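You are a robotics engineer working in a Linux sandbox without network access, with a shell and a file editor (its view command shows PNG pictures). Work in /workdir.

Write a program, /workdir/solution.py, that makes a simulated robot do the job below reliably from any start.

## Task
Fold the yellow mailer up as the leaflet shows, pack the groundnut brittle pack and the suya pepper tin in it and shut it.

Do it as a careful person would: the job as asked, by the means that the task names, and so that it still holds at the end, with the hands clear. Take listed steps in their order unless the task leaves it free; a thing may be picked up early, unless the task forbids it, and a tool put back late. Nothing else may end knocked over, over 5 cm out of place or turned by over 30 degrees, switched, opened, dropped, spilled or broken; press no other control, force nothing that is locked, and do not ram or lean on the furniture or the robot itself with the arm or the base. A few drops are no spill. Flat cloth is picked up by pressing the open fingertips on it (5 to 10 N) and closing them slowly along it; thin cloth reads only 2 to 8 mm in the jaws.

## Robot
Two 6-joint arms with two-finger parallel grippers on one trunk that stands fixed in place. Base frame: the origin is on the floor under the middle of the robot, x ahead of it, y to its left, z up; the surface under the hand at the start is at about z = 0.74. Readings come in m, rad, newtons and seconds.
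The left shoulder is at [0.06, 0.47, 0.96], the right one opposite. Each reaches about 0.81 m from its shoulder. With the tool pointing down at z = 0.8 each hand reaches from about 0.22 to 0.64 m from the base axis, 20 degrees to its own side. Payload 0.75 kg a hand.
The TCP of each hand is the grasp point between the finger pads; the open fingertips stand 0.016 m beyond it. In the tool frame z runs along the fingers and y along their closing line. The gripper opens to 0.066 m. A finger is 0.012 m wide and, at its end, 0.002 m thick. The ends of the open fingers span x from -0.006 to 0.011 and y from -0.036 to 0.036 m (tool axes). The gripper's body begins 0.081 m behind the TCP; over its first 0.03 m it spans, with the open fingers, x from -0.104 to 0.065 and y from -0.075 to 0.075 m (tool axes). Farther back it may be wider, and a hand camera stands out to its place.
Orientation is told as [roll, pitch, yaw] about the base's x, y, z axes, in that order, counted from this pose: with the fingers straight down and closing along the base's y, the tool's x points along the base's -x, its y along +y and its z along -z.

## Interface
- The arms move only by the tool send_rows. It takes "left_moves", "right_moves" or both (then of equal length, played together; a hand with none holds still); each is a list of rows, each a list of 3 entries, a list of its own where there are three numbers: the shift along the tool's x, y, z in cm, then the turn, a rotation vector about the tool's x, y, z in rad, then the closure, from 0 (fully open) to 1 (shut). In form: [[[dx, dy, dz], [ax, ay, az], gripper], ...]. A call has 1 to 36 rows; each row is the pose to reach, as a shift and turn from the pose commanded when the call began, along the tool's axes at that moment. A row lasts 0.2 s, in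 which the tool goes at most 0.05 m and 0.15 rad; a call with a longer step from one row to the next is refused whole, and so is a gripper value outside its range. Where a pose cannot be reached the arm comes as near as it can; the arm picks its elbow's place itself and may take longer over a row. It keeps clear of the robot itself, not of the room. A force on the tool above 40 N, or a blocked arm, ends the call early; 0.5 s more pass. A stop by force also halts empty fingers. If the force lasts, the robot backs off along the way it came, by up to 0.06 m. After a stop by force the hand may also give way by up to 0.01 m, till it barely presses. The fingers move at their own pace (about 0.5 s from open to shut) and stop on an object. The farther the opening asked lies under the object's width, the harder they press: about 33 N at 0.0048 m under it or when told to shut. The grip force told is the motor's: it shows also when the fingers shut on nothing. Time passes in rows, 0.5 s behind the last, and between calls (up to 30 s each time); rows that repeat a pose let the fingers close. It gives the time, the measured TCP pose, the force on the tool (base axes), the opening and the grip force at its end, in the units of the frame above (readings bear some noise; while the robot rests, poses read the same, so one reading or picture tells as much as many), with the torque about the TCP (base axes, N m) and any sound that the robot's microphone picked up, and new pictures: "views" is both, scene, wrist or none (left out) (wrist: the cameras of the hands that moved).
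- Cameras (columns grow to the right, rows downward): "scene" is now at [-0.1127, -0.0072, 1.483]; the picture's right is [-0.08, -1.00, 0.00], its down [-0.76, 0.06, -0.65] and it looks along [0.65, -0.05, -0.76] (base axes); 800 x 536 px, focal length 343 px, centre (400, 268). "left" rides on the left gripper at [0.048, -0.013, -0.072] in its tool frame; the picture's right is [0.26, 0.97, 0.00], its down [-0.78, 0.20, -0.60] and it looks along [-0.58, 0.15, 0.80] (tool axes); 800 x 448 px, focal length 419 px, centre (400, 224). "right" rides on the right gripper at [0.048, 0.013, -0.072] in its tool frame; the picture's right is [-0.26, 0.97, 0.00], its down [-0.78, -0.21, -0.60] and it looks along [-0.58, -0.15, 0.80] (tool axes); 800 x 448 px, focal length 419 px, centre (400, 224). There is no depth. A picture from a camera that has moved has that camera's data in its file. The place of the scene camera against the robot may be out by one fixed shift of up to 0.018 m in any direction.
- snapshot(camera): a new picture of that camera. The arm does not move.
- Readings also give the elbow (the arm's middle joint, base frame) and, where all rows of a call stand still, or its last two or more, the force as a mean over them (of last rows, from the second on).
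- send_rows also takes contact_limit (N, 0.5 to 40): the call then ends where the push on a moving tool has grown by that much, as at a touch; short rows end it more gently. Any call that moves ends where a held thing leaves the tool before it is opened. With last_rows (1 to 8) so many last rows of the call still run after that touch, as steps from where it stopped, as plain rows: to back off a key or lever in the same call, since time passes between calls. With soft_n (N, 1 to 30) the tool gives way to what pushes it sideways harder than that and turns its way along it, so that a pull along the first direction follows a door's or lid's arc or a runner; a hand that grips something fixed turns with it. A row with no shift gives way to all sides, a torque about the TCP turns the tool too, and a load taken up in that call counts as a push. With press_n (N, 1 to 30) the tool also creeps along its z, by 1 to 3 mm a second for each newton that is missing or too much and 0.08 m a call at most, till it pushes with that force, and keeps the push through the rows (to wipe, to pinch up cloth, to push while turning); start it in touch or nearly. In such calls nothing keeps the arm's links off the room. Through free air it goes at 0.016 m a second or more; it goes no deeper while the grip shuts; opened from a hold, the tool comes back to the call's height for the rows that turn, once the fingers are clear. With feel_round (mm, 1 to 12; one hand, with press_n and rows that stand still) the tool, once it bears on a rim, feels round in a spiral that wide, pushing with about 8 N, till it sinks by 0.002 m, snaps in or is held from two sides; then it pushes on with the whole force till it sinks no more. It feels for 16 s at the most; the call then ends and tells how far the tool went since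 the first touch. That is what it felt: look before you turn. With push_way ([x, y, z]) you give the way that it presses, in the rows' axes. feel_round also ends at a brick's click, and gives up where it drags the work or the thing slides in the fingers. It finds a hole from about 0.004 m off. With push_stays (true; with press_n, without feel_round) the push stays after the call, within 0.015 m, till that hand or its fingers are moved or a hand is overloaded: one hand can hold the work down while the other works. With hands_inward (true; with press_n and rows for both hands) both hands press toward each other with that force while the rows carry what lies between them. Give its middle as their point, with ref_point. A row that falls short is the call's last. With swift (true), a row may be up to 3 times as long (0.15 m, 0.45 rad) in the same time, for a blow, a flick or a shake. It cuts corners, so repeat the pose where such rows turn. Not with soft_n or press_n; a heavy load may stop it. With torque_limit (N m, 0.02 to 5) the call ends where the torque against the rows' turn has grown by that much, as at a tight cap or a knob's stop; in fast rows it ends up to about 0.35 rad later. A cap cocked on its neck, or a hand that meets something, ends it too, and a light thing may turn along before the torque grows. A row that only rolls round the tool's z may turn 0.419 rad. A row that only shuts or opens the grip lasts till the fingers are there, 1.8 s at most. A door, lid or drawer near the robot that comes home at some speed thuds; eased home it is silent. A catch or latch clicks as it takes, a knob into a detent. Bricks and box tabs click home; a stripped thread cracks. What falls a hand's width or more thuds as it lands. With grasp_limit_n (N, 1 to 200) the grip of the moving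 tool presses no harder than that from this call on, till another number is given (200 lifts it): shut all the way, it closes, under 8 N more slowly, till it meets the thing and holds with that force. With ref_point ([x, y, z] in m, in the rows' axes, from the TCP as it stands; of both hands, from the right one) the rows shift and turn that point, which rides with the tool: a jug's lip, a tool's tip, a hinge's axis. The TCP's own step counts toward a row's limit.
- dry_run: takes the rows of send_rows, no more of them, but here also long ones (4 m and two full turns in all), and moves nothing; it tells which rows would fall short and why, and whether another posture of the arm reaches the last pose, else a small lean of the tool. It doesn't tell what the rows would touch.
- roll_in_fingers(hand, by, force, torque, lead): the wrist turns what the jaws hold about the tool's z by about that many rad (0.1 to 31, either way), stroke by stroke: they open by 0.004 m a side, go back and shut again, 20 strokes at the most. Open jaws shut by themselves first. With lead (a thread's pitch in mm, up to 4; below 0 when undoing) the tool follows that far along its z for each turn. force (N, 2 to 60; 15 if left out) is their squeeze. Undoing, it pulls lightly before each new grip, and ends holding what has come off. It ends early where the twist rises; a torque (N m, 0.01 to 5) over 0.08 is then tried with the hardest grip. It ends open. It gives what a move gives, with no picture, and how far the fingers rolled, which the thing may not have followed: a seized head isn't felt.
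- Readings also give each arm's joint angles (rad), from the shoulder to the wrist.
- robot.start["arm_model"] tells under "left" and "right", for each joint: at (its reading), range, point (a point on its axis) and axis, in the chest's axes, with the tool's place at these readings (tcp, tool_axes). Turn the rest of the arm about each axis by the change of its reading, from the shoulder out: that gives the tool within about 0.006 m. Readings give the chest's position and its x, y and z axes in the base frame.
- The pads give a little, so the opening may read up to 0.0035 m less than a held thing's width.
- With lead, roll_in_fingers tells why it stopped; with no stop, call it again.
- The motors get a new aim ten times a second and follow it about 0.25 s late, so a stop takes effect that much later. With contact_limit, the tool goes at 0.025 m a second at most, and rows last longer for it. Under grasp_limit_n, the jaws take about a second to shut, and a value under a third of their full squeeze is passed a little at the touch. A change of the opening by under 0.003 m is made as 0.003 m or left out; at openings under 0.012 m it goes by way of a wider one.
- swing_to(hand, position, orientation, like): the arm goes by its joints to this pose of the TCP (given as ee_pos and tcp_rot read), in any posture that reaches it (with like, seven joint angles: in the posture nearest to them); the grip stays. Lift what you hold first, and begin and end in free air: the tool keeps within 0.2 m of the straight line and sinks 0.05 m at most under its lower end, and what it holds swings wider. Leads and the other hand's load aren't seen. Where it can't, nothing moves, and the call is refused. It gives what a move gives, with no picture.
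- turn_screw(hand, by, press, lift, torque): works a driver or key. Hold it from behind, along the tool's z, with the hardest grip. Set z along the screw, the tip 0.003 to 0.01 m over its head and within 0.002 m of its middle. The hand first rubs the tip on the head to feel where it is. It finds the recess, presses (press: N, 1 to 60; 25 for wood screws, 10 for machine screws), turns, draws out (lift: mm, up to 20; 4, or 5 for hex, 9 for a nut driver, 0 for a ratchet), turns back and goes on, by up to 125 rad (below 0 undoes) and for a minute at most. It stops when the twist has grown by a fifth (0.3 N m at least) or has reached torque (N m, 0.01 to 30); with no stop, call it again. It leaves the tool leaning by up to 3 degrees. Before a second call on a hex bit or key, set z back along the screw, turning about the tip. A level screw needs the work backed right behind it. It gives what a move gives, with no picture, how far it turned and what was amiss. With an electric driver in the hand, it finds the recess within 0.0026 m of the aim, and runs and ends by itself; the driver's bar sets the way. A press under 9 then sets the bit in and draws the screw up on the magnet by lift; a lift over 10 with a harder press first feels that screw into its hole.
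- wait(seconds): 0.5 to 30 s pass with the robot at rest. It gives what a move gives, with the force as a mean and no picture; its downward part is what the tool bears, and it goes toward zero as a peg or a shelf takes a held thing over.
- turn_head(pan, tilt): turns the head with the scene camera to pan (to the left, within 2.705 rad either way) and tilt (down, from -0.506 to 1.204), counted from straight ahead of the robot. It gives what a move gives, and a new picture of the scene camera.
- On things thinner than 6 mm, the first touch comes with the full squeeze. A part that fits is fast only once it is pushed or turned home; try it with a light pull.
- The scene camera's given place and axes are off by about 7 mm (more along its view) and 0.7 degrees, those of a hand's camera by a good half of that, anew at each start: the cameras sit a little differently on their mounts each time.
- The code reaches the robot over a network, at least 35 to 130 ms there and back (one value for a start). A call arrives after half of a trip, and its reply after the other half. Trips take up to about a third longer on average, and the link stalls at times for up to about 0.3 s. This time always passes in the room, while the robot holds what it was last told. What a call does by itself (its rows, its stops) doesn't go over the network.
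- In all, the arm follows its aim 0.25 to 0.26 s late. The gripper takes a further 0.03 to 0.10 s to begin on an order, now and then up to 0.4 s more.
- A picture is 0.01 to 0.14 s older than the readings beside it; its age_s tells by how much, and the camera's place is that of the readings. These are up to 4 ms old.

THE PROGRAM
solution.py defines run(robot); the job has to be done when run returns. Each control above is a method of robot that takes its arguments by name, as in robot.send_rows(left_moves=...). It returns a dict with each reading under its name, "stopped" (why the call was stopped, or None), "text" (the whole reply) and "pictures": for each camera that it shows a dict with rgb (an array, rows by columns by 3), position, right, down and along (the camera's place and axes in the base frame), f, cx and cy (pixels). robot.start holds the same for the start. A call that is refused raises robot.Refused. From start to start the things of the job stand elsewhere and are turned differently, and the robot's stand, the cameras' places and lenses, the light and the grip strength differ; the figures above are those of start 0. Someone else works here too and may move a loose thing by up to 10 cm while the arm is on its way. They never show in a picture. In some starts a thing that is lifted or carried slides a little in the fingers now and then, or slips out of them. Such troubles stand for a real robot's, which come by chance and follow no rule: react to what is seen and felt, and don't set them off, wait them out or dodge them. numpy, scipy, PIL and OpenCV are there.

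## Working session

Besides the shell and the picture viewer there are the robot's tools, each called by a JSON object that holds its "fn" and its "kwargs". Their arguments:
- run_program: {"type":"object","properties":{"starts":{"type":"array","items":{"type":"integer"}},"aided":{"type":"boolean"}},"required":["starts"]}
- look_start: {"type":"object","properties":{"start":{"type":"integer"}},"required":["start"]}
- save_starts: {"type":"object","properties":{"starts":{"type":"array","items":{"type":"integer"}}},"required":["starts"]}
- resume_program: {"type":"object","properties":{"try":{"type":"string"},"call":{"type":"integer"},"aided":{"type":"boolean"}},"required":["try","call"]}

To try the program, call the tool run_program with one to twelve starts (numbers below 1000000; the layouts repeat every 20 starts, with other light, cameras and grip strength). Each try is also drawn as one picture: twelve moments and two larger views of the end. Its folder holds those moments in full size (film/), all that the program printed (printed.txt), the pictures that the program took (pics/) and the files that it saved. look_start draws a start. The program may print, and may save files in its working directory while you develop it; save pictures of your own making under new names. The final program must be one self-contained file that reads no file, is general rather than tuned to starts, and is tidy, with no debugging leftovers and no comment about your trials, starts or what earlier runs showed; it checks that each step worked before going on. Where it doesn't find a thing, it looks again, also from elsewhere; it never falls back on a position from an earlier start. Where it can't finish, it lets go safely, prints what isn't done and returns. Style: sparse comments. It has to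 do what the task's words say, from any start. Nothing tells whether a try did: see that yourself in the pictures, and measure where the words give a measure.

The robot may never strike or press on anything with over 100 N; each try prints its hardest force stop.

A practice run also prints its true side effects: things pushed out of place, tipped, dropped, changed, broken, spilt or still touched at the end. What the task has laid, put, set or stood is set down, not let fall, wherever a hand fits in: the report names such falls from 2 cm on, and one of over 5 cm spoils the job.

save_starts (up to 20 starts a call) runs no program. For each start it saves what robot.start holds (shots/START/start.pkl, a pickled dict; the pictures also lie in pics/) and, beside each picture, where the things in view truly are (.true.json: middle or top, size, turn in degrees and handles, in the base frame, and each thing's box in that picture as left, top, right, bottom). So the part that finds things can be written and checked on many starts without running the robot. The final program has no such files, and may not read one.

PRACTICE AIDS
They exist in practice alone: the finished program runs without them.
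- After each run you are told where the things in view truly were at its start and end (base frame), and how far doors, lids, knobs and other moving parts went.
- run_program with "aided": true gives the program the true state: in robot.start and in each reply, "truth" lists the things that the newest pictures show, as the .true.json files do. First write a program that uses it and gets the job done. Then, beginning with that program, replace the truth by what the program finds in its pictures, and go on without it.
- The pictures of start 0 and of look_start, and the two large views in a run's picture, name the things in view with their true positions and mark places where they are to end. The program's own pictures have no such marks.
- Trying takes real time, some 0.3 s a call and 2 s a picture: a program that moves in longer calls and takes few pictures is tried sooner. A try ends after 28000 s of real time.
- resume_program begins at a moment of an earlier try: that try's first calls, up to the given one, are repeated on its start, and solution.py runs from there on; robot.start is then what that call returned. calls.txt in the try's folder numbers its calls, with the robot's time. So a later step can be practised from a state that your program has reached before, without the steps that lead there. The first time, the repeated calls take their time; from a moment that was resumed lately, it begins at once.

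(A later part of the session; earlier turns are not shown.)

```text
truly, parts that move: yellow mailer left lid wing turns from 90 (shut) to 0 (open) degrees: 0 at the start, -0.7 to 90.6 on the way, 89.1 at the end; yellow mailer right front ear turns from 90 (shut) to 0 (open) degrees: -0 at the start, -35.9 to 171.3 on the way, 89.5 at the end; yellow mailer left back ear turns from 90 (shut) to 0 (open) degrees: 0 at the start, 0 to 166.9 on the way, 89.5 at the end; yellow mailer right inner wall turns from 90 (shut) to 0 (open) degrees: 0 at the start, 0 to 109 on the way, 96.2 at the end; yellow mailer right wall top turns from 90 (shut) to 0 (open) degrees: 0 at the start, -0.1 to 98.4 on the way, 83.1 at the end; yellow mailer lid turns from 90 (shut) to 0 (open) degrees: -0 at the start, -34.8 to 91.5 on the way, 91.5 at the end; yellow mailer right outer wall turns from 90 (shut) to 0 (open) degrees: -0 at the start, -0 to 90.4 on the way, 89.6 at the end; yellow mailer back wall turns from 90 (shut) to 0 (open) degrees: -0 at the start, -0.1 to 92.3 on the way, 90.8 at the end
The mailer is folded, packed and shut.

start 142: the program ran to its end; ended at 709 s after 239 calls; force stops 0; side effects: none; picture: runs/089_start142/film.png
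truly, at the start (base frame, m): yellow mailer middle [0.314, -0.02, 0.741], turned -76.0 degrees; groundnut brittle pack middle [0.414, -0.39, 0.749], turned -125.0 degrees; yellow mailer inside top [0.318, -0.019, 0.743], turned -76.0 degrees; suya pepper tin middle [0.368, 0.26, 0.749], turned 120.0 degrees; yellow mailer right outer wall middle [0.347, -0.147, 0.741], turned to -0.0 degrees (shut 90.0, open 0.0); yellow mailer right wall top middle [0.355, -0.181, 0.741], turned to 0.0 degrees (shut 90.0, open 0.0); yellow mailer right front ear middle [0.257, -0.159, 0.741], turned to -0.0 degrees (shut 90.0, open 0.0); yellow mailer right inner wall middle [0.364, -0.216, 0.741], turned to 0.0 degrees (shut 90.0, open 0.0); yellow mailer right back ear middle [0.432, -0.115, 0.741], turned to 0.0 degrees (shut 90.0, open 0.0); yellow mailer left back ear middle [0.372, 0.12, 0.741], turned to 0.0 degrees (shut 90.0, open 0.0); yellow mailer left outer wall middle [0.282, 0.107, 0.741], turned to -0.0 degrees (shut 90.0, open 0.0); yellow mailer front wall middle [0.226, -0.042, 0.741], turned to 0.0 degrees (shut 90.0, open 0.0); yellow mailer left wall top middle [0.273, 0.142, 0.741], turned to 0.0 degrees (shut 90.0, open 0.0); yellow mailer back wall middle [0.403, 0.003, 0.741], turned to -0.0 degrees (shut 90.0, open 0.0); yellow mailer left inner wall middle [0.265, 0.176, 0.741], turned to 0.0 degrees (shut 90.0, open 0.0); yellow mailer left lid wing middle [0.463, 0.133, 0.741], turned to 0.0 degrees (shut 90.0, open 0.0)
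truly, at the end (base frame, m): yellow mailer left wall top middle [0.36, 0.087, 0.807], turned to 83.7 degrees (shut 90.0, open 0.0); yellow mailer right wall top middle [0.369, -0.103, 0.807], turned to 80.6 degrees (shut 90.0, open 0.0); yellow mailer left outer wall middle [0.359, 0.091, 0.774], turned to 89.6 degrees (shut 90.0, open 0.0); yellow mailer right outer wall middle [0.369, -0.106, 0.774], turned to 89.6 degrees (shut 90.0, open 0.0); yellow mailer left lid wing middle [0.361, 0.08, 0.78], turned to 89.1 degrees (shut 90.0, open 0.0); yellow mailer left inner wall middle [0.36, 0.084, 0.775], turned to 95.6 degrees (shut 90.0, open 0.0); yellow mailer right lid wing middle [0.37, -0.095, 0.78], turned to 89.1 degrees (shut 90.0, open 0.0); yellow mailer right inner wall middle [0.369, -0.099, 0.776], turned to 98.7 degrees (shut 90.0, open 0.0); yellow mailer lid middle [0.365, -0.008, 0.804], turned to 91.5 degrees (shut 90.0, open 0.0); yellow mailer front wall middle [0.305, -0.011, 0.774], turned to 89.4 degrees (shut 90.0, open 0.0); yellow mailer tuck flap middle [0.308, -0.011, 0.773], turned to 88.1 degrees (shut 90.0, open 0.0); yellow mailer back wall middle [0.423, -0.005, 0.774], turned to 90.8 degrees (shut 90.0, open 0.0); leaflet middle [0.663, 0.337, 0.873], turned -75.0 degrees
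truly, parts that move: yellow mailer right outer wall turns from 90 (shut) to 0 (open) degrees: -0 at the start, -0.1 to 90.4 on the way, 89.6 at the end; yellow mailer right wall top turns from 90 (shut) to 0 (open) degrees: 0 at the start, 0 to 98.4 on the way, 80.6 at the end; yellow mailer right front ear turns from 90 (shut) to 0 (open) degrees: -0 at the start, -53 to 170.4 on the way, 89.5 at the end; yellow mailer right inner wall turns from 90 (shut) to 0 (open) degrees: 0 at the start, 0 to 107.5 on the way, 98.7 at the end; yellow mailer right back ear turns from 90 (shut) to 0 (open) degrees: 0 at the start, 0 to 172 on the way, 89.5 at the end; yellow mailer left back ear turns from 90 (shut) to 0 (open) degrees: 0 at the start, 0 to 171.5 on the way, 89.5 at the end; yellow mailer left outer wall turns from 90 (shut) to 0 (open) degrees: -0 at the start, -0 to 90.4 on the way, 89.6 at the end; yellow mailer front wall turns from 90 (shut) to 0 (open) degrees: 0 at the start, 0 to 154.8 on the way, 89.4 at the end
The mailer is folded, packed and shut.

start 143: the program ran to its end; ended at 739 s after 250 calls; force stops 0; side effects: none; picture: runs/089_start143/film.png
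truly, at the start (base frame, m): yellow mailer middle [0.324, -0.098, 0.741], turned -61.0 degrees; groundnut brittle pack middle [0.546, -0.266, 0.749], turned 15.0 degrees; yellow mailer inside top [0.327, -0.096, 0.743], turned -61.0 degrees; suya pepper tin middle [0.509, 0.209, 0.749], turned -52.0 degrees; yellow mailer left back ear middle [0.344, 0.052, 0.741], turned to 0.0 degrees (shut 90.0, open 0.0); yellow mailer left outer wall middle [0.26, 0.017, 0.741], turned to -0.0 degrees (shut 90.0, open 0.0); yellow mailer left lid wing middle [0.429, 0.088, 0.741], turned to 0.0 degrees (shut 90.0, open 0.0); yellow mailer left wall top middle [0.243, 0.049, 0.741], turned to 0.0 degrees (shut 90.0, open 0.0); yellow mailer back wall middle [0.404, -0.053, 0.741], turned to -0.0 degrees (shut 90.0, open 0.0); yellow mailer left inner wall middle [0.226, 0.079, 0.741], turned to 0.0 degrees (shut 90.0, open 0.0); yellow mailer lid middle [0.482, -0.01, 0.741], turned to -0.0 degrees (shut 90.0, open 0.0); yellow mailer right outer wall middle [0.387, -0.212, 0.741], turned to -0.0 degrees (shut 90.0, open 0.0); yellow mailer right wall top middle [0.404, -0.244, 0.741], turned to 0.0 degrees (shut 90.0, open 0.0); yellow mailer right front ear middle [0.303, -0.247, 0.741], turned to -0.0 degrees (shut 90.0, open 0.0); yellow mailer right inner wall middle [0.421, -0.275, 0.741], turned to 0.0 degrees (shut 90.0, open 0.0); yellow mailer right back ear middle [0.461, -0.16, 0.741], turned to 0.0 degrees (shut 90.0, open 0.0)
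truly, at the end (base frame, m): yellow mailer left wall top middle [0.349, 0.103, 0.807], turned to 80.6 degrees (shut 90.0, open 0.0); yellow mailer right wall top middle [0.357, -0.087, 0.807], turned to 82.3 degrees (shut 90.0, open 0.0); yellow mailer left outer wall middle [0.349, 0.107, 0.774], turned to 89.6 degrees (shut 90.0, open 0.0); yellow mailer left lid wing middle [0.35, 0.096, 0.78], turned to 89.1 degrees (shut 90.0, open 0.0); yellow mailer left inner wall middle [0.349, 0.1, 0.776], turned to 98.7 degrees (shut 90.0, open 0.0); yellow mailer right outer wall middle [0.357, -0.09, 0.774], turned to 89.6 degrees (shut 90.0, open 0.0); yellow mailer right lid wing middle [0.358, -0.079, 0.78], turned to 89.1 degrees (shut 90.0, open 0.0); yellow mailer right inner wall middle [0.357, -0.083, 0.775], turned to 97.0 degrees (shut 90.0, open 0.0); yellow mailer lid middle [0.354, 0.008, 0.804], turned to 91.4 degrees (shut 90.0, open 0.0); yellow mailer front wall middle [0.294, 0.006, 0.774], turned to 89.4 degrees (shut 90.0, open 0.0); yellow mailer tuck flap middle [0.297, 0.006, 0.773], turned to 88.2 degrees (shut 90.0, open 0.0); yellow mailer back wall middle [0.412, 0.011, 0.774], turned to 90.9 degrees (shut 90.0, open 0.0); leaflet middle [0.716, 0.415, 0.873], turned -86.0 degrees
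truly, parts that move: yellow mailer left back ear turns from 90 (shut) to 0 (open) degrees: 0 at the start, 0 to 169.8 on the way, 89.5 at the end; yellow mailer left outer wall turns from 90 (shut) to 0 (open) degrees: -0 at the start, -0 to 90.4 on the way, 89.6 at the end; yellow mailer left lid wing turns from 90 (shut) to 0 (open) degrees: 0 at the start, -0.7 to 90.7 on the way, 89.1 at the end; yellow mailer left wall top turns from 90 (shut) to 0 (open) degrees: 0 at the start, 0 to 98.5 on the way, 80.6 at the end; yellow mailer back wall turns from 90 (shut) to 0 (open) degrees: -0 at the start, -0 to 92.3 on the way, 90.9 at the end; yellow mailer left inner wall turns from 90 (shut) to 0 (open) degrees: 0 at the start, 0 to 108.9 on the way, 98.7 at the end; yellow mailer lid turns from 90 (shut) to 0 (open) degrees: -0 at the start, -35.2 to 91.4 on the way, 91.4 at the end; yellow mailer right outer wall turns from 90 (shut) to 0 (open) degrees: -0 at the start, -0 to 90.4 on the way, 89.6 at the end
The mailer is folded, packed and shut.

start 144: the program ran to its end; ended at 686 s after 243 calls; force stops 0; side effects: none; picture: runs/089_start144/film.png
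truly, at the start (base frame, m): yellow mailer middle [0.277, 0.084, 0.741], turned -101.0 degrees; groundnut brittle pack middle [0.599, -0.177, 0.749], turned 88.0 degrees; yellow mailer inside top [0.281, 0.083, 0.743], turned -101.0 degrees; suya pepper tin middle [0.473, 0.272, 0.749], turned -44.0 degrees; yellow mailer left back ear middle [0.389, 0.185, 0.741], turned to 0.0 degrees (shut 90.0, open 0.0); yellow mailer left inner wall middle [0.316, 0.282, 0.741], turned to 0.0 degrees (shut 90.0, open 0.0); yellow mailer left wall top middle [0.309, 0.248, 0.741], turned to 0.0 degrees (shut 90.0, open 0.0); yellow mailer left outer wall middle [0.302, 0.212, 0.741], turned to -0.0 degrees (shut 90.0, open 0.0); yellow mailer left lid wing middle [0.477, 0.157, 0.741], turned to 0.0 degrees (shut 90.0, open 0.0); yellow mailer left front ear middle [0.212, 0.22, 0.741], turned to -0.0 degrees (shut 90.0, open 0.0); yellow mailer back wall middle [0.366, 0.066, 0.741], turned to -0.0 degrees (shut 90.0, open 0.0); yellow mailer lid middle [0.455, 0.048, 0.741], turned to -0.0 degrees (shut 90.0, open 0.0); yellow mailer tuck flap middle [0.539, 0.032, 0.741], turned to -0.0 degrees (shut 90.0, open 0.0); yellow mailer front wall middle [0.187, 0.102, 0.741], turned to 0.0 degrees (shut 90.0, open 0.0); leaflet middle [0.755, 0.268, 0.873], turned -80.0 degrees; yellow mailer right back ear middle [0.341, -0.053, 0.741], turned to 0.0 degrees (shut 90.0, open 0.0)
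truly, at the end (base frame, m): yellow mailer left wall top middle [0.369, 0.098, 0.807], turned to 82.9 degrees (shut 90.0, open 0.0); yellow mailer right wall top middle [0.371, -0.092, 0.807], turned to 83.6 degrees (shut 90.0, open 0.0); yellow mailer left outer wall middle [0.369, 0.102, 0.774], turned to 89.6 degrees (shut 90.0, open 0.0); yellow mailer left lid wing middle [0.37, 0.091, 0.78], turned to 89.1 degrees (shut 90.0, open 0.0); yellow mailer left inner wall middle [0.369, 0.095, 0.775], turned to 96.4 degrees (shut 90.0, open 0.0); yellow mailer right outer wall middle [0.371, -0.095, 0.774], turned to 89.6 degrees (shut 90.0, open 0.0); yellow mailer right lid wing middle [0.372, -0.084, 0.78], turned to 89.1 degrees (shut 90.0, open 0.0); yellow mailer right inner wall middle [0.371, -0.088, 0.775], turned to 95.7 degrees (shut 90.0, open 0.0); yellow mailer lid middle [0.371, 0.003, 0.804], turned to 91.5 degrees (shut 90.0, open 0.0); yellow mailer front wall middle [0.311, 0.002, 0.774], turned to 89.4 degrees (shut 90.0, open 0.0); yellow mailer tuck flap middle [0.314, 0.002, 0.773], turned to 88.1 degrees (shut 90.0, open 0.0); yellow mailer back wall middle [0.429, 0.004, 0.774], turned to 90.8 degrees (shut 90.0, open 0.0); leaflet middle [0.755, 0.268, 0.873], turned -80.0 degrees
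truly, parts that move: yellow mailer left back ear turns from 90 (shut) to 0 (open) degrees: 0 at the start, 0 to 167.6 on the way, 89.5 at the end; yellow mailer left inner wall turns from 90 (shut) to 0 (open) degrees: 0 at the start, 0 to 108.1 on the way, 96.4 at the end; yellow mailer left wall top turns from 90 (shut) to 0 (open) degrees: 0 at the start, -0.1 to 98.6 on the way, 82.9 at the end; yellow mailer left outer wall turns from 90 (shut) to 0 (open) degrees: -0 at the start, -0 to 90.4 on the way, 89.6 at the end; yellow mailer left lid wing turns from 90 (shut) to 0 (open) degrees: 0 at the start, 0 to 92 on the way, 89.1 at the end; yellow mailer left front ear turns from 90 (shut) to 0 (open) degrees: -0 at the start, -37.6 to 170 on the way, 89.5 at the end; yellow mailer back wall turns from 90 (shut) to 0 (open) degrees: -0 at the start, -0.1 to 92.3 on the way, 90.8 at the end; yellow mailer lid turns from 90 (shut) to 0 (open) degrees: -0 at the start, -34.3 to 91.5 on the way, 91.5 at the end
The mailer is folded, packed and shut.

start 149: the program ran to its end; ended at 726 s after 265 calls; force stops 0; side effects: none; picture: runs/089_start149/film.png
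truly, at the start (base frame, m): yellow mailer middle [0.362, 0.117, 0.741], turned -69.0 degrees; groundnut brittle pack middle [0.523, -0.172, 0.749], turned 175.0 degrees; yellow mailer inside top [0.366, 0.118, 0.743], turned -69.0 degrees; suya pepper tin middle [0.448, 0.384, 0.749], turned 86.0 degrees; yellow mailer right front ear middle [0.322, -0.029, 0.741], turned to -0.0 degrees (shut 90.0, open 0.0); yellow mailer right outer wall middle [0.41, -0.005, 0.741], turned to -0.0 degrees (shut 90.0, open 0.0); yellow mailer right wall top middle [0.423, -0.038, 0.741], turned to 0.0 degrees (shut 90.0, open 0.0); yellow mailer right inner wall middle [0.436, -0.071, 0.741], turned to 0.0 degrees (shut 90.0, open 0.0); yellow mailer front wall middle [0.277, 0.084, 0.741], turned to 0.0 degrees (shut 90.0, open 0.0); yellow mailer right back ear middle [0.49, 0.037, 0.741], turned to 0.0 degrees (shut 90.0, open 0.0); yellow mailer left lid wing middle [0.491, 0.287, 0.741], turned to 0.0 degrees (shut 90.0, open 0.0); yellow mailer left back ear middle [0.402, 0.263, 0.741], turned to 0.0 degrees (shut 90.0, open 0.0); yellow mailer left wall top middle [0.301, 0.272, 0.741], turned to 0.0 degrees (shut 90.0, open 0.0); yellow mailer left inner wall middle [0.288, 0.305, 0.741], turned to 0.0 degrees (shut 90.0, open 0.0); yellow mailer left outer wall middle [0.314, 0.239, 0.741], turned to -0.0 degrees (shut 90.0, open 0.0); yellow mailer back wall middle [0.447, 0.15, 0.741], turned to -0.0 degrees (shut 90.0, open 0.0)
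truly, at the end (base frame, m): yellow mailer left wall top middle [0.369, 0.092, 0.807], turned to 83.2 degrees (shut 90.0, open 0.0); yellow mailer right wall top middle [0.371, -0.098, 0.807], turned to 80.6 degrees (shut 90.0, open 0.0); yellow mailer left outer wall middle [0.369, 0.096, 0.774], turned to 89.6 degrees (shut 90.0, open 0.0); yellow mailer left lid wing middle [0.37, 0.085, 0.78], turned to 89.1 degrees (shut 90.0, open 0.0); yellow mailer right outer wall middle [0.371, -0.101, 0.774], turned to 89.6 degrees (shut 90.0, open 0.0); yellow mailer left inner wall middle [0.369, 0.089, 0.775], turned to 96.1 degrees (shut 90.0, open 0.0); yellow mailer right lid wing middle [0.372, -0.09, 0.78], turned to 89.1 degrees (shut 90.0, open 0.0); yellow mailer right inner wall middle [0.371, -0.094, 0.776], turned to 98.7 degrees (shut 90.0, open 0.0); yellow mailer lid middle [0.371, -0.003, 0.804], turned to 91.5 degrees (shut 90.0, open 0.0); yellow mailer front wall middle [0.311, -0.003, 0.774], turned to 89.4 degrees (shut 90.0, open 0.0); yellow mailer tuck flap middle [0.314, -0.003, 0.773], turned to 88.1 degrees (shut 90.0, open 0.0); yellow mailer back wall middle [0.428, -0.002, 0.774], turned to 90.8 degrees (shut 90.0, open 0.0); leaflet middle [0.779, 0.264, 0.873], turned -92.0 degrees
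truly, parts that move: yellow mailer right front ear turns from 90 (shut) to 0 (open) degrees: -0 at the start, -29.9 to 170.4 on the way, 89.5 at the end; yellow mailer right outer wall turns from 90 (shut) to 0 (open) degrees: -0 at the start, -0.2 to 90.4 on the way, 89.6 at the end; yellow mailer right wall top turns from 90 (shut) to 0 (open) degrees: 0 at the start, -0.1 to 98.5 on the way, 80.6 at the end; yellow mailer right inner wall turns from 90 (shut) to 0 (open) degrees: 0 at the start, 0 to 109 on the way, 98.7 at the end; yellow mailer front wall turns from 90 (shut) to 0 (open) degrees: 0 at the start, 0 to 148.8 on the way, 89.4 at the end; yellow mailer right back ear turns from 90 (shut) to 0 (open) degrees: 0 at the start, 0 to 172 on the way, 89.5 at the end; yellow mailer left lid wing turns from 90 (shut) to 0 (open) degrees: 0 at the start, -3.6 to 91.3 on the way, 89.1 at the end; yellow mailer left back ear turns from 90 (shut) to 0 (open) degrees: 0 at the start, 0 to 168 on the way, 89.5 at the end
The mailer is folded, packed and shut.

start 151: the program ran to its end; ended at 717 s after 249 calls; force stops 0; side effects: none; picture: runs/089_start151/film.png
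truly, at the start (base frame, m): yellow mailer middle [0.318, 0.075, 0.741], turned -68.0 degrees; groundnut brittle pack middle [0.466, -0.151, 0.749], turned -117.0 degrees; yellow mailer inside top [0.322, 0.077, 0.743], turned -68.0 degrees; suya pepper tin middle [0.55, 0.363, 0.749], turned 61.0 degrees; yellow mailer right wall top middle [0.382, -0.079, 0.741], turned to 0.0 degrees (shut 90.0, open 0.0); yellow mailer right outer wall middle [0.368, -0.046, 0.741], turned to -0.0 degrees (shut 90.0, open 0.0); yellow mailer right inner wall middle [0.395, -0.112, 0.741], turned to 0.0 degrees (shut 90.0, open 0.0); yellow mailer right front ear middle [0.281, -0.071, 0.741], turned to -0.0 degrees (shut 90.0, open 0.0); yellow mailer right back ear middle [0.448, -0.003, 0.741], turned to 0.0 degrees (shut 90.0, open 0.0); yellow mailer front wall middle [0.234, 0.041, 0.741], turned to 0.0 degrees (shut 90.0, open 0.0); yellow mailer back wall middle [0.403, 0.11, 0.741], turned to -0.0 degrees (shut 90.0, open 0.0); yellow mailer right lid wing middle [0.529, 0.042, 0.741], turned to 0.0 degrees (shut 90.0, open 0.0); yellow mailer lid middle [0.486, 0.144, 0.741], turned to -0.0 degrees (shut 90.0, open 0.0); yellow mailer left outer wall middle [0.269, 0.196, 0.741], turned to -0.0 degrees (shut 90.0, open 0.0); yellow mailer left back ear middle [0.356, 0.222, 0.741], turned to 0.0 degrees (shut 90.0, open 0.0); yellow mailer left wall top middle [0.255, 0.23, 0.741], turned to 0.0 degrees (shut 90.0, open 0.0)
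truly, at the end (base frame, m): yellow mailer right wall top middle [0.37, -0.089, 0.807], turned to 82.9 degrees (shut 90.0, open 0.0); yellow mailer left wall top middle [0.367, 0.101, 0.807], turned to 80.9 degrees (shut 90.0, open 0.0); yellow mailer right outer wall middle [0.37, -0.092, 0.774], turned to 89.6 degrees (shut 90.0, open 0.0); yellow mailer right lid wing middle [0.371, -0.081, 0.78], turned to 89.1 degrees (shut 90.0, open 0.0); yellow mailer right inner wall middle [0.37, -0.085, 0.775], turned to 96.4 degrees (shut 90.0, open 0.0); yellow mailer left outer wall middle [0.367, 0.105, 0.774], turned to 89.6 degrees (shut 90.0, open 0.0); yellow mailer left lid wing middle [0.369, 0.093, 0.78], turned to 89.1 degrees (shut 90.0, open 0.0); yellow mailer left inner wall middle [0.367, 0.097, 0.776], turned to 98.4 degrees (shut 90.0, open 0.0); yellow mailer lid middle [0.369, 0.006, 0.804], turned to 91.5 degrees (shut 90.0, open 0.0); yellow mailer front wall middle [0.31, 0.005, 0.774], turned to 89.4 degrees (shut 90.0, open 0.0); yellow mailer tuck flap middle [0.313, 0.005, 0.773], turned to 88.1 degrees (shut 90.0, open 0.0); yellow mailer back wall middle [0.427, 0.007, 0.774], turned to 90.8 degrees (shut 90.0, open 0.0)
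truly, parts that move: yellow mailer right wall top turns from 90 (shut) to 0 (open) degrees: 0 at the start, -0.1 to 98.4 on the way, 82.9 at the end; yellow mailer right outer wall turns from 90 (shut) to 0 (open) degrees: -0 at the start, -0.1 to 90.4 on the way, 89.6 at the end; yellow mailer right inner wall turns from 90 (shut) to 0 (open) degrees: 0 at the start, 0 to 106.2 on the way, 96.4 at the end; yellow mailer right front ear turns from 90 (shut) to 0 (open) degrees: -0 at the start, -32.5 to 170.5 on the way, 89.5 at the end; yellow mailer right back ear turns from 90 (shut) to 0 (open) degrees: 0 at the start, 0 to 168.4 on the way, 89.5 at the end; yellow mailer front wall turns from 90 (shut) to 0 (open) degrees: 0 at the start, 0 to 149.4 on the way, 89.4 at the end; yellow mailer back wall turns from 90 (shut) to 0 (open) degrees: -0 at the start, -0.1 to 92.3 on the way, 90.8 at the end; yellow mailer right lid wing turns from 90 (shut) to 0 (open) degrees: 0 at the start, -3.7 to 89.8 on the way, 89.1 at the end
The mailer is folded, packed and shut.

start 153: the program ran to its end; ended at 774 s after 272 calls; force stops 2, the hardest at 40 N; side effects: none; picture: runs/089_start153/film.png
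truly, at the start (base frame, m): yellow mailer middle [0.322, -0.103, 0.741], turned -76.0 degrees; groundnut brittle pack middle [0.568, -0.33, 0.749], turned -158.0 degrees; yellow mailer inside top [0.326, -0.102, 0.743], turned -76.0 degrees; suya pepper tin middle [0.473, 0.302, 0.749], turned 154.0 degrees; yellow mailer left inner wall middle [0.274, 0.093, 0.741], turned to 0.0 degrees (shut 90.0, open 0.0); yellow mailer left wall top middle [0.282, 0.059, 0.741], turned to 0.0 degrees (shut 90.0, open 0.0); yellow mailer left back ear middle [0.381, 0.036, 0.741], turned to 0.0 degrees (shut 90.0, open 0.0); yellow mailer left outer wall middle [0.291, 0.024, 0.741], turned to -0.0 degrees (shut 90.0, open 0.0); yellow mailer left lid wing middle [0.472, 0.048, 0.741], turned to 0.0 degrees (shut 90.0, open 0.0); yellow mailer left front ear middle [0.206, -0.007, 0.741], turned to -0.0 degrees (shut 90.0, open 0.0); yellow mailer right outer wall middle [0.353, -0.23, 0.741], turned to -0.0 degrees (shut 90.0, open 0.0); yellow mailer back wall middle [0.411, -0.081, 0.741], turned to -0.0 degrees (shut 90.0, open 0.0); yellow mailer right wall top middle [0.362, -0.265, 0.741], turned to 0.0 degrees (shut 90.0, open 0.0); yellow mailer right inner wall middle [0.37, -0.299, 0.741], turned to 0.0 degrees (shut 90.0, open 0.0); yellow mailer right back ear middle [0.439, -0.199, 0.741], turned to 0.0 degrees (shut 90.0, open 0.0); yellow mailer right front ear middle [0.264, -0.242, 0.741], turned to -0.0 degrees (shut 90.0, open 0.0)
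truly, at the end (base frame, m): yellow mailer left wall top middle [0.381, 0.097, 0.807], turned to 83.6 degrees (shut 90.0, open 0.0); yellow mailer right wall top middle [0.381, -0.094, 0.807], turned to 80.3 degrees (shut 90.0, open 0.0); yellow mailer left outer wall middle [0.381, 0.1, 0.774], turned to 89.6 degrees (shut 90.0, open 0.0); yellow mailer left lid wing middle [0.382, 0.089, 0.78], turned to 89.1 degrees (shut 90.0, open 0.0); yellow mailer left inner wall middle [0.381, 0.093, 0.775], turned to 95.7 degrees (shut 90.0, open 0.0); yellow mailer right outer wall middle [0.381, -0.097, 0.774], turned to 89.7 degrees (shut 90.0, open 0.0); yellow mailer right lid wing middle [0.382, -0.086, 0.78], turned to 89.1 degrees (shut 90.0, open 0.0); yellow mailer right inner wall middle [0.381, -0.09, 0.776], turned to 99.0 degrees (shut 90.0, open 0.0); yellow mailer lid middle [0.381, 0.002, 0.804], turned to 91.4 degrees (shut 90.0, open 0.0); yellow mailer front wall middle [0.322, 0.002, 0.774], turned to 89.4 degrees (shut 90.0, open 0.0); yellow mailer tuck flap middle [0.325, 0.002, 0.773], turned to 88.2 degrees (shut 90.0, open 0.0); yellow mailer back wall middle [0.439, 0.001, 0.774], turned to 90.9 degrees (shut 90.0, open 0.0); leaflet middle [0.749, 0.297, 0.873], turned -80.0 degrees
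truly, parts that move: yellow mailer left inner wall turns from 90 (shut) to 0 (open) degrees: 0 at the start, 0 to 106.3 on the way, 95.7 at the end; yellow mailer left wall top turns from 90 (shut) to 0 (open) degrees: 0 at the start, -0.1 to 98.3 on the way, 83.6 at the end; yellow mailer left back ear turns from 90 (shut) to 0 (open) degrees: 0 at the start, 0 to 166.5 on the way, 89.5 at the end; yellow mailer left outer wall turns from 90 (shut) to 0 (open) degrees: -0 at the start, -0 to 90.4 on the way, 89.6 at the end; yellow mailer left lid wing turns from 90 (shut) to 0 (open) degrees: 0 at the start, -3.6 to 90.5 on the way, 89.1 at the end; yellow mailer left front ear turns from 90 (shut) to 0 (open) degrees: -0 at the start, -42 to 169.3 on the way, 89.5 at the end; yellow mailer right outer wall turns from 90 (shut) to 0 (open) degrees: -0 at the start, -0 to 90.4 on the way, 89.7 at the end; yellow mailer back wall turns from 90 (shut) to 0 (open) degrees: -0 at the start, -0 to 92.3 on the way, 90.9 at the end
The mailer is folded, packed and shut.

start 154: the program ran to its end; ended at 742 s after 265 calls; force stops 1, the hardest at 40 N; side effects: none; picture: runs/089_start154/film.png
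truly, at the start (base frame, m): yellow mailer middle [0.362, -0.155, 0.741], turned -100.0 degrees; groundnut brittle pack middle [0.515, -0.397, 0.749], turned 80.0 degrees; yellow mailer inside top [0.366, -0.156, 0.743], turned -100.0 degrees; suya pepper tin middle [0.353, 0.177, 0.749], turned 125.0 degrees; yellow mailer right wall top middle [0.333, -0.32, 0.741], turned to 0.0 degrees (shut 90.0, open 0.0); yellow mailer right outer wall middle [0.34, -0.284, 0.741], turned to -0.0 degrees (shut 90.0, open 0.0); yellow mailer right inner wall middle [0.327, -0.355, 0.741], turned to 0.0 degrees (shut 90.0, open 0.0); yellow mailer right back ear middle [0.43, -0.29, 0.741], turned to 0.0 degrees (shut 90.0, open 0.0); yellow mailer right front ear middle [0.252, -0.259, 0.741], turned to -0.0 degrees (shut 90.0, open 0.0); yellow mailer back wall middle [0.452, -0.171, 0.741], turned to -0.0 degrees (shut 90.0, open 0.0); yellow mailer right lid wing middle [0.522, -0.296, 0.741], turned to 0.0 degrees (shut 90.0, open 0.0); yellow mailer front wall middle [0.272, -0.14, 0.741], turned to 0.0 degrees (shut 90.0, open 0.0); yellow mailer lid middle [0.541, -0.187, 0.741], turned to -0.0 degrees (shut 90.0, open 0.0); yellow mailer left front ear middle [0.294, -0.02, 0.741], turned to -0.0 degrees (shut 90.0, open 0.0); yellow mailer left wall top middle [0.391, 0.009, 0.741], turned to 0.0 degrees (shut 90.0, open 0.0); yellow mailer left inner wall middle [0.397, 0.044, 0.741], turned to 0.0 degrees (shut 90.0, open 0.0)
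truly, at the end (base frame, m): yellow mailer right wall top middle [0.369, -0.11, 0.807], turned to 81.1 degrees (shut 90.0, open 0.0); yellow mailer left wall top middle [0.38, 0.08, 0.807], turned to 81.7 degrees (shut 90.0, open 0.0); yellow mailer right outer wall middle [0.369, -0.113, 0.774], turned to 89.6 degrees (shut 90.0, open 0.0); yellow mailer left outer wall middle [0.38, 0.083, 0.774], turned to 89.6 degrees (shut 90.0, open 0.0); yellow mailer right lid wing middle [0.371, -0.102, 0.78], turned to 89.1 degrees (shut 90.0, open 0.0); yellow mailer left lid wing middle [0.381, 0.072, 0.78], turned to 89.1 degrees (shut 90.0, open 0.0); yellow mailer right inner wall middle [0.37, -0.106, 0.776], turned to 98.2 degrees (shut 90.0, open 0.0); yellow mailer left inner wall middle [0.38, 0.076, 0.775], turned to 97.6 degrees (shut 90.0, open 0.0); yellow mailer lid middle [0.375, -0.015, 0.804], turned to 91.5 degrees (shut 90.0, open 0.0); yellow mailer front wall middle [0.315, -0.012, 0.774], turned to 89.4 degrees (shut 90.0, open 0.0); yellow mailer tuck flap middle [0.318, -0.012, 0.773], turned to 88.1 degrees (shut 90.0, open 0.0); yellow mailer back wall middle [0.433, -0.018, 0.774], turned to 90.8 degrees (shut 90.0, open 0.0); leaflet middle [0.678, 0.306, 0.873], turned -93.0 degrees
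truly, parts that move: yellow mailer right wall top turns from 90 (shut) to 0 (open) degrees: 0 at the start, -0.1 to 98.4 on the way, 81.1 at the end; yellow mailer right outer wall turns from 90 (shut) to 0 (open) degrees: -0 at the start, -0 to 90.4 on the way, 89.6 at the end; yellow mailer right inner wall turns from 90 (shut) to 0 (open) degrees: 0 at the start, 0 to 107.6 on the way, 98.2 at the end; yellow mailer right back ear turns from 90 (shut) to 0 (open) degrees: 0 at the start, 0 to 169.8 on the way, 89.5 at the end; yellow mailer right front ear turns from 90 (shut) to 0 (open) degrees: -0 at the start, -35.7 to 169.6 on the way, 89.5 at the end; yellow mailer back wall turns from 90 (shut) to 0 (open) degrees: -0 at the start, -0.1 to 92.3 on the way, 90.8 at the end; yellow mailer right lid wing turns from 90 (shut) to 0 (open) degrees: 0 at the start, -0.2 to 91 on the way, 89.1 at the end; yellow mailer front wall turns from 90 (shut) to 0 (open) degrees: 0 at the start, 0 to 150.2 on the way, 89.4 at the end
The mailer is folded, packed and shut.

start 158: the program ran to its end; ended at 673 s after 243 calls; force stops 0; side effects: none; picture: runs/089_start158/film.png
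truly, at the start (base frame, m): yellow mailer middle [0.35, -0.036, 0.741], turned -120.0 degrees; groundnut brittle pack middle [0.513, -0.316, 0.749], turned -85.0 degrees; yellow mailer inside top [0.353, -0.038, 0.743], turned -120.0 degrees; suya pepper tin middle [0.486, 0.234, 0.749], turned -63.0 degrees; yellow mailer right back ear middle [0.368, -0.186, 0.741], turned to 0.0 degrees (shut 90.0, open 0.0); yellow mailer right lid wing middle [0.453, -0.223, 0.741], turned to 0.0 degrees (shut 90.0, open 0.0); yellow mailer right outer wall middle [0.285, -0.15, 0.741], turned to -0.0 degrees (shut 90.0, open 0.0); yellow mailer right wall top middle [0.267, -0.181, 0.741], turned to 0.0 degrees (shut 90.0, open 0.0); yellow mailer back wall middle [0.43, -0.081, 0.741], turned to -0.0 degrees (shut 90.0, open 0.0); yellow mailer right inner wall middle [0.25, -0.212, 0.741], turned to 0.0 degrees (shut 90.0, open 0.0); yellow mailer lid middle [0.508, -0.126, 0.741], turned to -0.0 degrees (shut 90.0, open 0.0); yellow mailer right front ear middle [0.212, -0.097, 0.741], turned to -0.0 degrees (shut 90.0, open 0.0); yellow mailer tuck flap middle [0.583, -0.168, 0.741], turned to -0.0 degrees (shut 90.0, open 0.0); yellow mailer front wall middle [0.27, 0.009, 0.741], turned to 0.0 degrees (shut 90.0, open 0.0); yellow mailer left front ear middle [0.331, 0.114, 0.741], turned to -0.0 degrees (shut 90.0, open 0.0); yellow mailer left back ear middle [0.488, 0.025, 0.741], turned to 0.0 degrees (shut 90.0, open 0.0)
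truly, at the end (base frame, m): yellow mailer left wall top middle [0.377, 0.098, 0.807], turned to 80.3 degrees (shut 90.0, open 0.0); yellow mailer right wall top middle [0.379, -0.092, 0.807], turned to 83.0 degrees (shut 90.0, open 0.0); yellow mailer left outer wall middle [0.377, 0.101, 0.774], turned to 89.7 degrees (shut 90.0, open 0.0); yellow mailer left lid wing middle [0.378, 0.09, 0.78], turned to 89.1 degrees (shut 90.0, open 0.0); yellow mailer right outer wall middle [0.379, -0.096, 0.774], turned to 89.6 degrees (shut 90.0, open 0.0); yellow mailer left inner wall middle [0.377, 0.094, 0.776], turned to 99.0 degrees (shut 90.0, open 0.0); yellow mailer right lid wing middle [0.38, -0.085, 0.78], turned to 89.1 degrees (shut 90.0, open 0.0); yellow mailer right inner wall middle [0.379, -0.089, 0.775], turned to 96.3 degrees (shut 90.0, open 0.0); yellow mailer lid middle [0.378, 0.003, 0.804], turned to 91.1 degrees (shut 90.0, open 0.0); yellow mailer front wall middle [0.319, 0.002, 0.774], turned to 89.2 degrees (shut 90.0, open 0.0); yellow mailer tuck flap middle [0.322, 0.002, 0.773], turned to 88.5 degrees (shut 90.0, open 0.0); yellow mailer back wall middle [0.437, 0.003, 0.774], turned to 91.2 degrees (shut 90.0, open 0.0)
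truly, parts that move: yellow mailer right back ear turns from 90 (shut) to 0 (open) degrees: 0 at the start, 0 to 165.3 on the way, 89.5 at the end; yellow mailer right lid wing turns from 90 (shut) to 0 (open) degrees: 0 at the start, -3.7 to 90.8 on the way, 89.1 at the end; yellow mailer right outer wall turns from 90 (shut) to 0 (open) degrees: -0 at the start, -0 to 90.4 on the way, 89.6 at the end; yellow mailer right wall top turns from 90 (shut) to 0 (open) degrees: 0 at the start, -0.1 to 98.6 on the way, 83 at the end; yellow mailer back wall turns from 90 (shut) to 0 (open) degrees: -0 at the start, -0 to 92.3 on the way, 91.2 at the end; yellow mailer right inner wall turns from 90 (shut) to 0 (open) degrees: 0 at the start, 0 to 109.7 on the way, 96.3 at the end; yellow mailer lid turns from 90 (shut) to 0 (open) degrees: -0 at the start, -34.2 to 91.2 on the way, 91.1 at the end; yellow mailer right front ear turns from 90 (shut) to 0 (open) degrees: -0 at the start, -20.7 to 170.2 on the way, 89.5 at the end
The mailer is folded, packed and shut.

start 159: the program ran to its end; ended at 752 s after 271 calls; force stops 0; side effects: none; picture: runs/089_start159/film.png
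truly, at the start (base frame, m): yellow mailer middle [0.349, -0.115, 0.741], turned -93.0 degrees; groundnut brittle pack middle [0.602, -0.315, 0.749], turned 176.0 degrees; yellow mailer inside top [0.353, -0.115, 0.743], turned -93.0 degrees; suya pepper tin middle [0.492, 0.174, 0.749], turned -12.0 degrees; yellow mailer right outer wall middle [0.343, -0.246, 0.741], turned to -0.0 degrees (shut 90.0, open 0.0); yellow mailer right wall top middle [0.342, -0.282, 0.741], turned to 0.0 degrees (shut 90.0, open 0.0); yellow mailer right back ear middle [0.434, -0.24, 0.741], turned to 0.0 degrees (shut 90.0, open 0.0); yellow mailer right inner wall middle [0.34, -0.317, 0.741], turned to 0.0 degrees (shut 90.0, open 0.0); yellow mailer right front ear middle [0.254, -0.232, 0.741], turned to -0.0 degrees (shut 90.0, open 0.0); yellow mailer back wall middle [0.441, -0.119, 0.741], turned to -0.0 degrees (shut 90.0, open 0.0); yellow mailer front wall middle [0.258, -0.111, 0.741], turned to 0.0 degrees (shut 90.0, open 0.0); yellow mailer left front ear middle [0.265, 0.01, 0.741], turned to -0.0 degrees (shut 90.0, open 0.0); yellow mailer left wall top middle [0.357, 0.052, 0.741], turned to 0.0 degrees (shut 90.0, open 0.0); yellow mailer left outer wall middle [0.355, 0.016, 0.741], turned to -0.0 degrees (shut 90.0, open 0.0); yellow mailer right lid wing middle [0.526, -0.234, 0.741], turned to 0.0 degrees (shut 90.0, open 0.0); yellow mailer left inner wall middle [0.358, 0.087, 0.741], turned to 0.0 degrees (shut 90.0, open 0.0)
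truly, at the end (base frame, m): yellow mailer left wall top middle [0.369, 0.097, 0.807], turned to 81.4 degrees (shut 90.0, open 0.0); yellow mailer right wall top middle [0.372, -0.093, 0.807], turned to 80.7 degrees (shut 90.0, open 0.0); yellow mailer left outer wall middle [0.369, 0.101, 0.774], turned to 89.6 degrees (shut 90.0, open 0.0); yellow mailer left lid wing middle [0.369, 0.089, 0.78], turned to 89.1 degrees (shut 90.0, open 0.0); yellow mailer left inner wall middle [0.369, 0.093, 0.776], turned to 97.9 degrees (shut 90.0, open 0.0); yellow mailer right outer wall middle [0.372, -0.096, 0.774], turned to 89.6 degrees (shut 90.0, open 0.0); yellow mailer right lid wing middle [0.373, -0.085, 0.78], turned to 89.1 degrees (shut 90.0, open 0.0); yellow mailer right inner wall middle [0.372, -0.089, 0.776], turned to 98.6 degrees (shut 90.0, open 0.0); yellow mailer lid middle [0.371, 0.002, 0.804], turned to 91.2 degrees (shut 90.0, open 0.0); yellow mailer front wall middle [0.311, 0.001, 0.774], turned to 89.2 degrees (shut 90.0, open 0.0); yellow mailer tuck flap middle [0.314, 0.001, 0.773], turned to 88.4 degrees (shut 90.0, open 0.0); yellow mailer back wall middle [0.429, 0.003, 0.774], turned to 91.1 degrees (shut 90.0, open 0.0); leaflet middle [0.776, 0.239, 0.873], turned -81.0 degrees
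truly, parts that move: yellow mailer right outer wall turns from 90 (shut) to 0 (open) degrees: -0 at the start, -0.1 to 90.4 on the way, 89.6 at the end; yellow mailer right wall top turns from 90 (shut) to 0 (open) degrees: 0 at the start, -0.1 to 98.2 on the way, 80.7 at the end; yellow mailer right back ear turns from 90 (shut) to 0 (open) degrees: 0 at the start, 0 to 166.4 on the way, 89.5 at the end; yellow mailer right inner wall turns from 90 (shut) to 0 (open) degrees: 0 at the start, 0 to 107.9 on the way, 98.6 at the end; yellow mailer right front ear turns from 90 (shut) to 0 (open) degrees: -0 at the start, -34.3 to 170.1 on the way, 89.5 at the end; yellow mailer back wall turns from 90 (shut) to 0 (open) degrees: -0 at the start, -0.1 to 92.3 on the way, 91.1 at the end; yellow mailer front wall turns from 90 (shut) to 0 (open) degrees: 0 at the start, 0 to 149.8 on the way, 89.2 at the end; yellow mailer left front ear turns from 90 (shut) to 0 (open) degrees: -0 at the start, -34.3 to 170.6 on the way, 89.5 at the end
The mailer is folded, packed and shut.
```

```bash
cd /workdir && python3 sm.py 089 | sed 's/|[0-9]@[0-9]*/|/g' | cut -c5-330; for r in 153 154; do ./lg 089_start$r 210 | grep -B3 "STOP " | cut -c1-210; done; for r in runs/089*; do grep "locate" $r/log.txt | tail -2 | sed 's/.*locate//; s/share//' | tr '\n' ' '; echo; done
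```

```text
start138 | T T | S S | pry spat over over | ears S S ears | back scoop roll seat | scoop roll seat | T T | wings tuck in in |
start139 | T T | S S | pry spat over over | ears S S ears | back scoop roll seat | shift scoop roll seat | T T | wings tuck in in |
start140 | T T | S S S S | pry pry spat over | ears S S ears | back scoop roll seat | scoop roll seat | T T | wings tuck in in |
start142 | T T | S S | pry spat over over | ears ears | back scoop roll seat | scoop roll seat | T T | wings tuck in in |
start143 | T T | S S | pry spat over over | ears ears | back scoop roll seat | scoop roll seat | T T | wings [!out of reach] carry tuck in in |
start144 | T T | S S | pry spat over | ears ears | S S back scoop roll seat | scoop roll seat | shift T T | wings tuck in in |
start149 | T T [!the groundnut brittle pack is] T [!the groundnut brittle pack has] T | S S | pry spat over | ears ears | S S back scoop roll seat | shift scoop roll seat | T T | wings tuck in in |
start151 | T T | S S | pry spat over | ears ears S S ears | back scoop roll seat | scoop roll seat | T T | wings <q0.32 d1.9,1.2> tuck in in |
start153 | T T | S S | pry spat over [!stopped in row 25 (right hand)] S <q0.80 d1.0,6.1> S over [!stopped in row 21 (right hand)] S S over | ears ears | back scoop roll seat | scoop roll seat | T T | wings <q0.43 d0.3,1.5> tuck carry carry in in |
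start154 | T T | S S S S | pry spat over | ears ears ears [!stopped in row 4 (right hand):] S S ears | back scoop roll seat | scoop roll seat | T T | wings tuck in in |
start158 | T T | S S | pry spat over | ears ears | S S back scoop roll seat | shift scoop roll seat | T T | wings tuck in in |
start159 | T T | S S | pry pry spat over | ears ears S S ears ears | back scoop roll seat | scoop roll seat | T T | wings tuck carry in in |
61 pin:6 |R p(-15 73 11) e(0 -1 -1) F(6 -7 3) w0   
62 pin:7 |R p(-15 74 3) e(-0 -0 -1) F(7 -5 19) w0   
63 crease_front_wall:8 |L p(-24 -130 23) e(0 -1 -0) F(1 1 2) w0   
64 crease_front_wall:12 |L p(-22 -37 44) e(2 -23 16) F(5 3 -2) w0 |R p(-16 74 5) e(-1 0 1) F(-1 2 0) w0 STOP stopped in row 25 (right hand): the force on the tool passed its limit at 40 N (the readings are from
--
78 pin:6 |R p(-14 73 12) e(1 -1 0) F(6 -6 4) w0   
79 pin:7 |R p(-16 74 4) e(-1 0 -0) F(9 -8 21) w0   # M(357 0 742)y-91 t0 
80 crease_front_wall:8 |L p(-24 -115 49) e(0 -3 -0) F(0 1 4) w0   
81 crease_front_wall:12 |L p(-22 -38 43) e(2 -24 16) F(5 1 -2) w0 |R p(-17 74 5) e(-2 0 1) F(1 -2 1) w0 STOP stopped in row 21 (right hand): the force on the tool passed its limit at 40 N (the readings are from
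  look2 r0 q0.95 o0.91 (367 -15 -90) d(0.8 0.4 0.4) 
107 clamp_front_wall:7 |R p(42 -59 60) e(1 2 0) F(5 -3 2) w38   
108 clamp_front_wall:8 |R p(36 -59 10) e(1 0 -0) F(5 -2 3) w10   
109 clamp_front_wall:9 |R p(35 -58 5) e(-0 1 0) F(0 -0 -0) w2 STOP stopped in row 4 (right hand): the force on the tool passed its limit at 40 N (the readings are from after the stop); the commanded pose is now
 pack [ 397. -454.  -86.]  0.87 d(-1.5 1.4 0) z0 tilt0  pack [361. -32.  -1.]  0.66 d(4.8 1.8 -0) z3 tilt0 
 pack [ 398. -455. -188.]  0.62 d(0.6 -0.3 -4) z0 tilt0  pack [369. -33.   0.]  0.65 d(3.2 1.6 0) z3 tilt0 
 pack [ 402. -455. -174.]  0.78 d(3.6 1.8 -1) z0 tilt0  pack [369. -37.  -0.]  0.65 d(0.5 -5.2 1) z3 tilt0 
 pack [ 398. -455. -126.]  0.66 d(-0.7 0.4 -1) z0 tilt0  pack [365. -42.   1.]  0.61 d(0.1 3.3 0) z3 tilt0 
 pack [ 400. -452. -167.]  0.70 d(-1.9 1.5 -1) z0 tilt0  pack [384. -45.   3.]  0.55 d(9.3 -5.4 0) z3 tilt0 
 pack [ 400. -458.  -90.]  0.75 d(-0.5 1.8 2) z0 tilt0  pack [381. -40.  -0.]  0.67 d(9.4 -5.2 -1) z3 tilt0 
 pack [ 397. -458.  -68.]  0.74 d(4.3 1.7 2) z0 tilt0  pack [372. -42.   0.]  0.60 d(10.7 -5.7 -0) z3 tilt0 
 pack [ 400. -456. -117.]  0.65 d(-0.1 2.0 -0) z0 tilt0  pack [363. -31.   2.]  0.63 d(1.9 2.3 -1) z3 tilt0 
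 pack [ 398. -456. -156.]  0.58 d(1.0 1.6 2) z0 tilt0  pack [372. -38.  -1.]  0.59 d(2.6 3.0 -0) z3 tilt0 
 pack [ 399. -454.  -98.]  0.76 d(3.9 1.1 1) z0 tilt0  pack [369. -52.  -4.]  0.63 d(2.9 -7.3 -0) z3 tilt0 
 pack [ 398. -456.  -84.]  0.56 d(-1.8 1.9 0) z0 tilt0  pack [375. -34.   0.]  0.56 d(9.3 2.9 0) z3 tilt0 
 pack [ 394. -455. -186.]  0.67 d(1.4 0.1 -2) z0 tilt0  pack [370. -37.  -2.]  0.64 d(2.2 0.6 -0) z3 tilt0 
```

```bash
cd /workdir && ./lg 089_start153 250 | sed -n '/^58 /,/checkpoint 4/p' | grep -v "slide\|drag\|pin:" | sed 's/stopped in row \([0-9]*\).*measured one/r\1/; s/STOP stopped in row \([0-9]*\).*/STOP r\1/' | cut -c1-190; grep -h "crease_front_wall:12" runs/089*/log.txt runs/077*/log.txt | grep -v STOP | sed 's/|[LR] p(-1[0-9] 7.*w0 *//' | cut -c1-120 | head -14
```

```text
  look1 r0 q0.97 o0.98 (358 -3 -90) d(0.4 -0.2 -0.2) F=33/34 rfe=7/6
  look2 r0 q0.97 o0.97 (358 -3 -90) d(0.2 -0.8 -0.3) 
63 crease_front_wall:8 |L p(-24 -130 23) e(0 -1 -0) F(1 1 2) w0   
64 crease_front_wall:12 |L p(-22 -37 44) e(2 -23 16) F(5 3 -2) w0 |R p(-16 74 5) e(-1 0 1) F(-1 2 0) w0 STOP r25
STOPPED r25
65 withdraw:5 |L p(-21 -38 44) e(0 -1 0) F(4 2 -1) w0   # M(414 -6 742)y-94 t0 F=66 
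66 withdraw:9 |L p(-35 -50 151) e(-1 -1 1) F(2 1 -4) w0   # M(415 -5 742)y-94 t0 F=60 
69 withdraw:9 |R p(12 79 146) e(-1 -1 -4) F(-1 0 -5) w0   # M(414 -5 742)y-94 t0 
  look1 ..r35 q0.88 o0.91 (415 -4 -94) d(1.0 4.8 0.1) F=61/60 rfe=5/6 lfe=3/0
  look1 r0 q0.80 o0.89 (417 -4 -94) d(1.0 6.1 0.1) 
  look1 r0 q0.97 o0.97 (352 1 -91) d(0.2 -0.4 0.6) 
  look2 r0 q0.96 o0.97 (352 1 -91) d(-0.1 -0.5 0.5) 
80 crease_front_wall:8 |L p(-24 -115 49) e(0 -3 -0) F(0 1 4) w0   
81 crease_front_wall:12 |L p(-22 -38 43) e(2 -24 16) F(5 1 -2) w0 |R p(-17 74 5) e(-2 0 1) F(1 -2 1) w0 STOP r21
STOPPED r21
82 withdraw:5 |L p(-24 -38 42) e(-1 0 -1) F(6 3 -1) w0   # M(406 0 742)y-94 t0 F=68 rt=1 
83 withdraw:9 |L p(-36 -50 153) e(-1 1 3) F(1 1 -4) w0   # M(407 1 742)y-94 t0 F=62 
  look1 ..r35 q0.89 o0.91 (403 2 -94) d(0.9 -0.3 0.4) F=66/62 rfe=7/6 lfe=3/0
  look1 r0 q0.88 o0.90 (403 2 -94) d(0.9 -0.3 0.4) 
  look1 r0 q0.93 o0.97 (359 1 -90) d(0.1 2.3 -0.2) 
  look2 r0 q0.90 o0.96 (359 1 -90) d(0.1 2.9 -0.1) 
97 crease_front_wall:8 |L p(-25 -109 54) e(-1 -1 1) F(1 1 3) w0   
98 crease_front_wall:12 |L p(-22 -19 32) e(2 -5 4) F(-12 -13 19) w0 |R p(-14 77 3) e(1 3 -1) F(3 0 17) w0   # M(365 -4 741)y-89 t0 F=145 lfe=-14 rfe=-15 
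100 crease_front_wall:18 |L p(-23 -95 100) e(1 1 1) F(1 0 -4) w0   # M(365 -4 742)y-89 t0 F=91 lfe=-21 rfe=-21 
  look1 r0 q0.97 o0.98 (363 -3 -89) d(0.5 1.1 0.4) F=88/91 rfe=-20/-21 lfe=-21/-21
== checkpoint 4 call 102 t 264.6 clicks 0
64 crease_front_wall:12 |R p(14 -22 32) e(-10 -8 4) F(3 -7 14) w0 |L p(17 75 5) e(2 1 0) F(-1 3 20) w0   # M(364 8 741)y
73 crease_front_wall:12 |R p(24 -14 31) e(-0 0 3) F(12 -9 19) w0 |L p(15 77 4) e(-0 3 -0) F(1 6 18) w0   # M(369 9 741)y
64 crease_front_wall:12 |L p(-13 -22 33) e(11 -8 5) F(-1 -7 13) w0 # M(357 -1 741)y-89 t0 F=142 lfe=-11 rfe=-11 
73 crease_front_wall:12 |L p(-23 -14 32) e(1 0 4) F(-12 -11 19) w0 # M(362 -2 741)y-88 t0 F=147 lfe=-21 rfe=-20 
75 crease_front_wall:12 |L p(-22 -19 32) e(2 -4 4) F(-13 -12 18) w0 # M(362 -6 741)y-91 t0 F=144 lfe=-13 rfe=-14 
64 crease_front_wall:12 |R p(14 -20 33) e(-10 -6 6) F(4 -8 14) w0 |L p(17 75 5) e(2 1 1) F(-4 -0 18) w0   # M(353 -7 741
73 crease_front_wall:12 |R p(26 -15 31) e(2 -1 3) F(15 -14 21) w0 |L p(15 77 5) e(0 3 0) F(-6 -1 19) w0   # M(356 -7 741
64 crease_front_wall:12 |L p(-14 -22 33) e(10 -8 5) F(-3 -8 13) w0 # M(350 3 741)y-90 t0 F=142 lfe=-9 rfe=-9 lt=1 
73 crease_front_wall:12 |L p(-25 -14 32) e(-1 -0 4) F(-15 -13 21) w0 # M(351 1 741)y-90 t0 F=147 lfe=-20 rfe=-20 
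65 crease_front_wall:12 |R p(22 -19 32) e(-2 -5 4) F(14 -13 20) w0 |L p(17 76 5) e(2 2 0) F(-0 2 20) w0   # M(359 -1 741
86 crease_front_wall:12 |L p(-23 -18 32) e(1 -4 4) F(-11 -12 18) w0 # M(364 -11 741)y-92 t0 F=143 lfe=-11 rfe=-11 
64 crease_front_wall:12 |R p(20 -19 33) e(-4 -5 5) F(12 -12 20) w0 |L p(16 76 3) e(1 2 -2) F(-5 -4 18) w0   # M(357 6 74
98 crease_front_wall:12 |L p(-22 -19 32) e(2 -5 4) F(-12 -13 19) w0 # M(365 -4 741)y-89 t0 F=145 lfe=-14 rfe=-15 
69 crease_front_wall:12 |L p(-22 -19 31) e(2 -5 4) F(-13 -12 20) w0 # M(357 -14 741)y-91 t0 F=144 lfe=-12 rfe=-12 lt=1 
```

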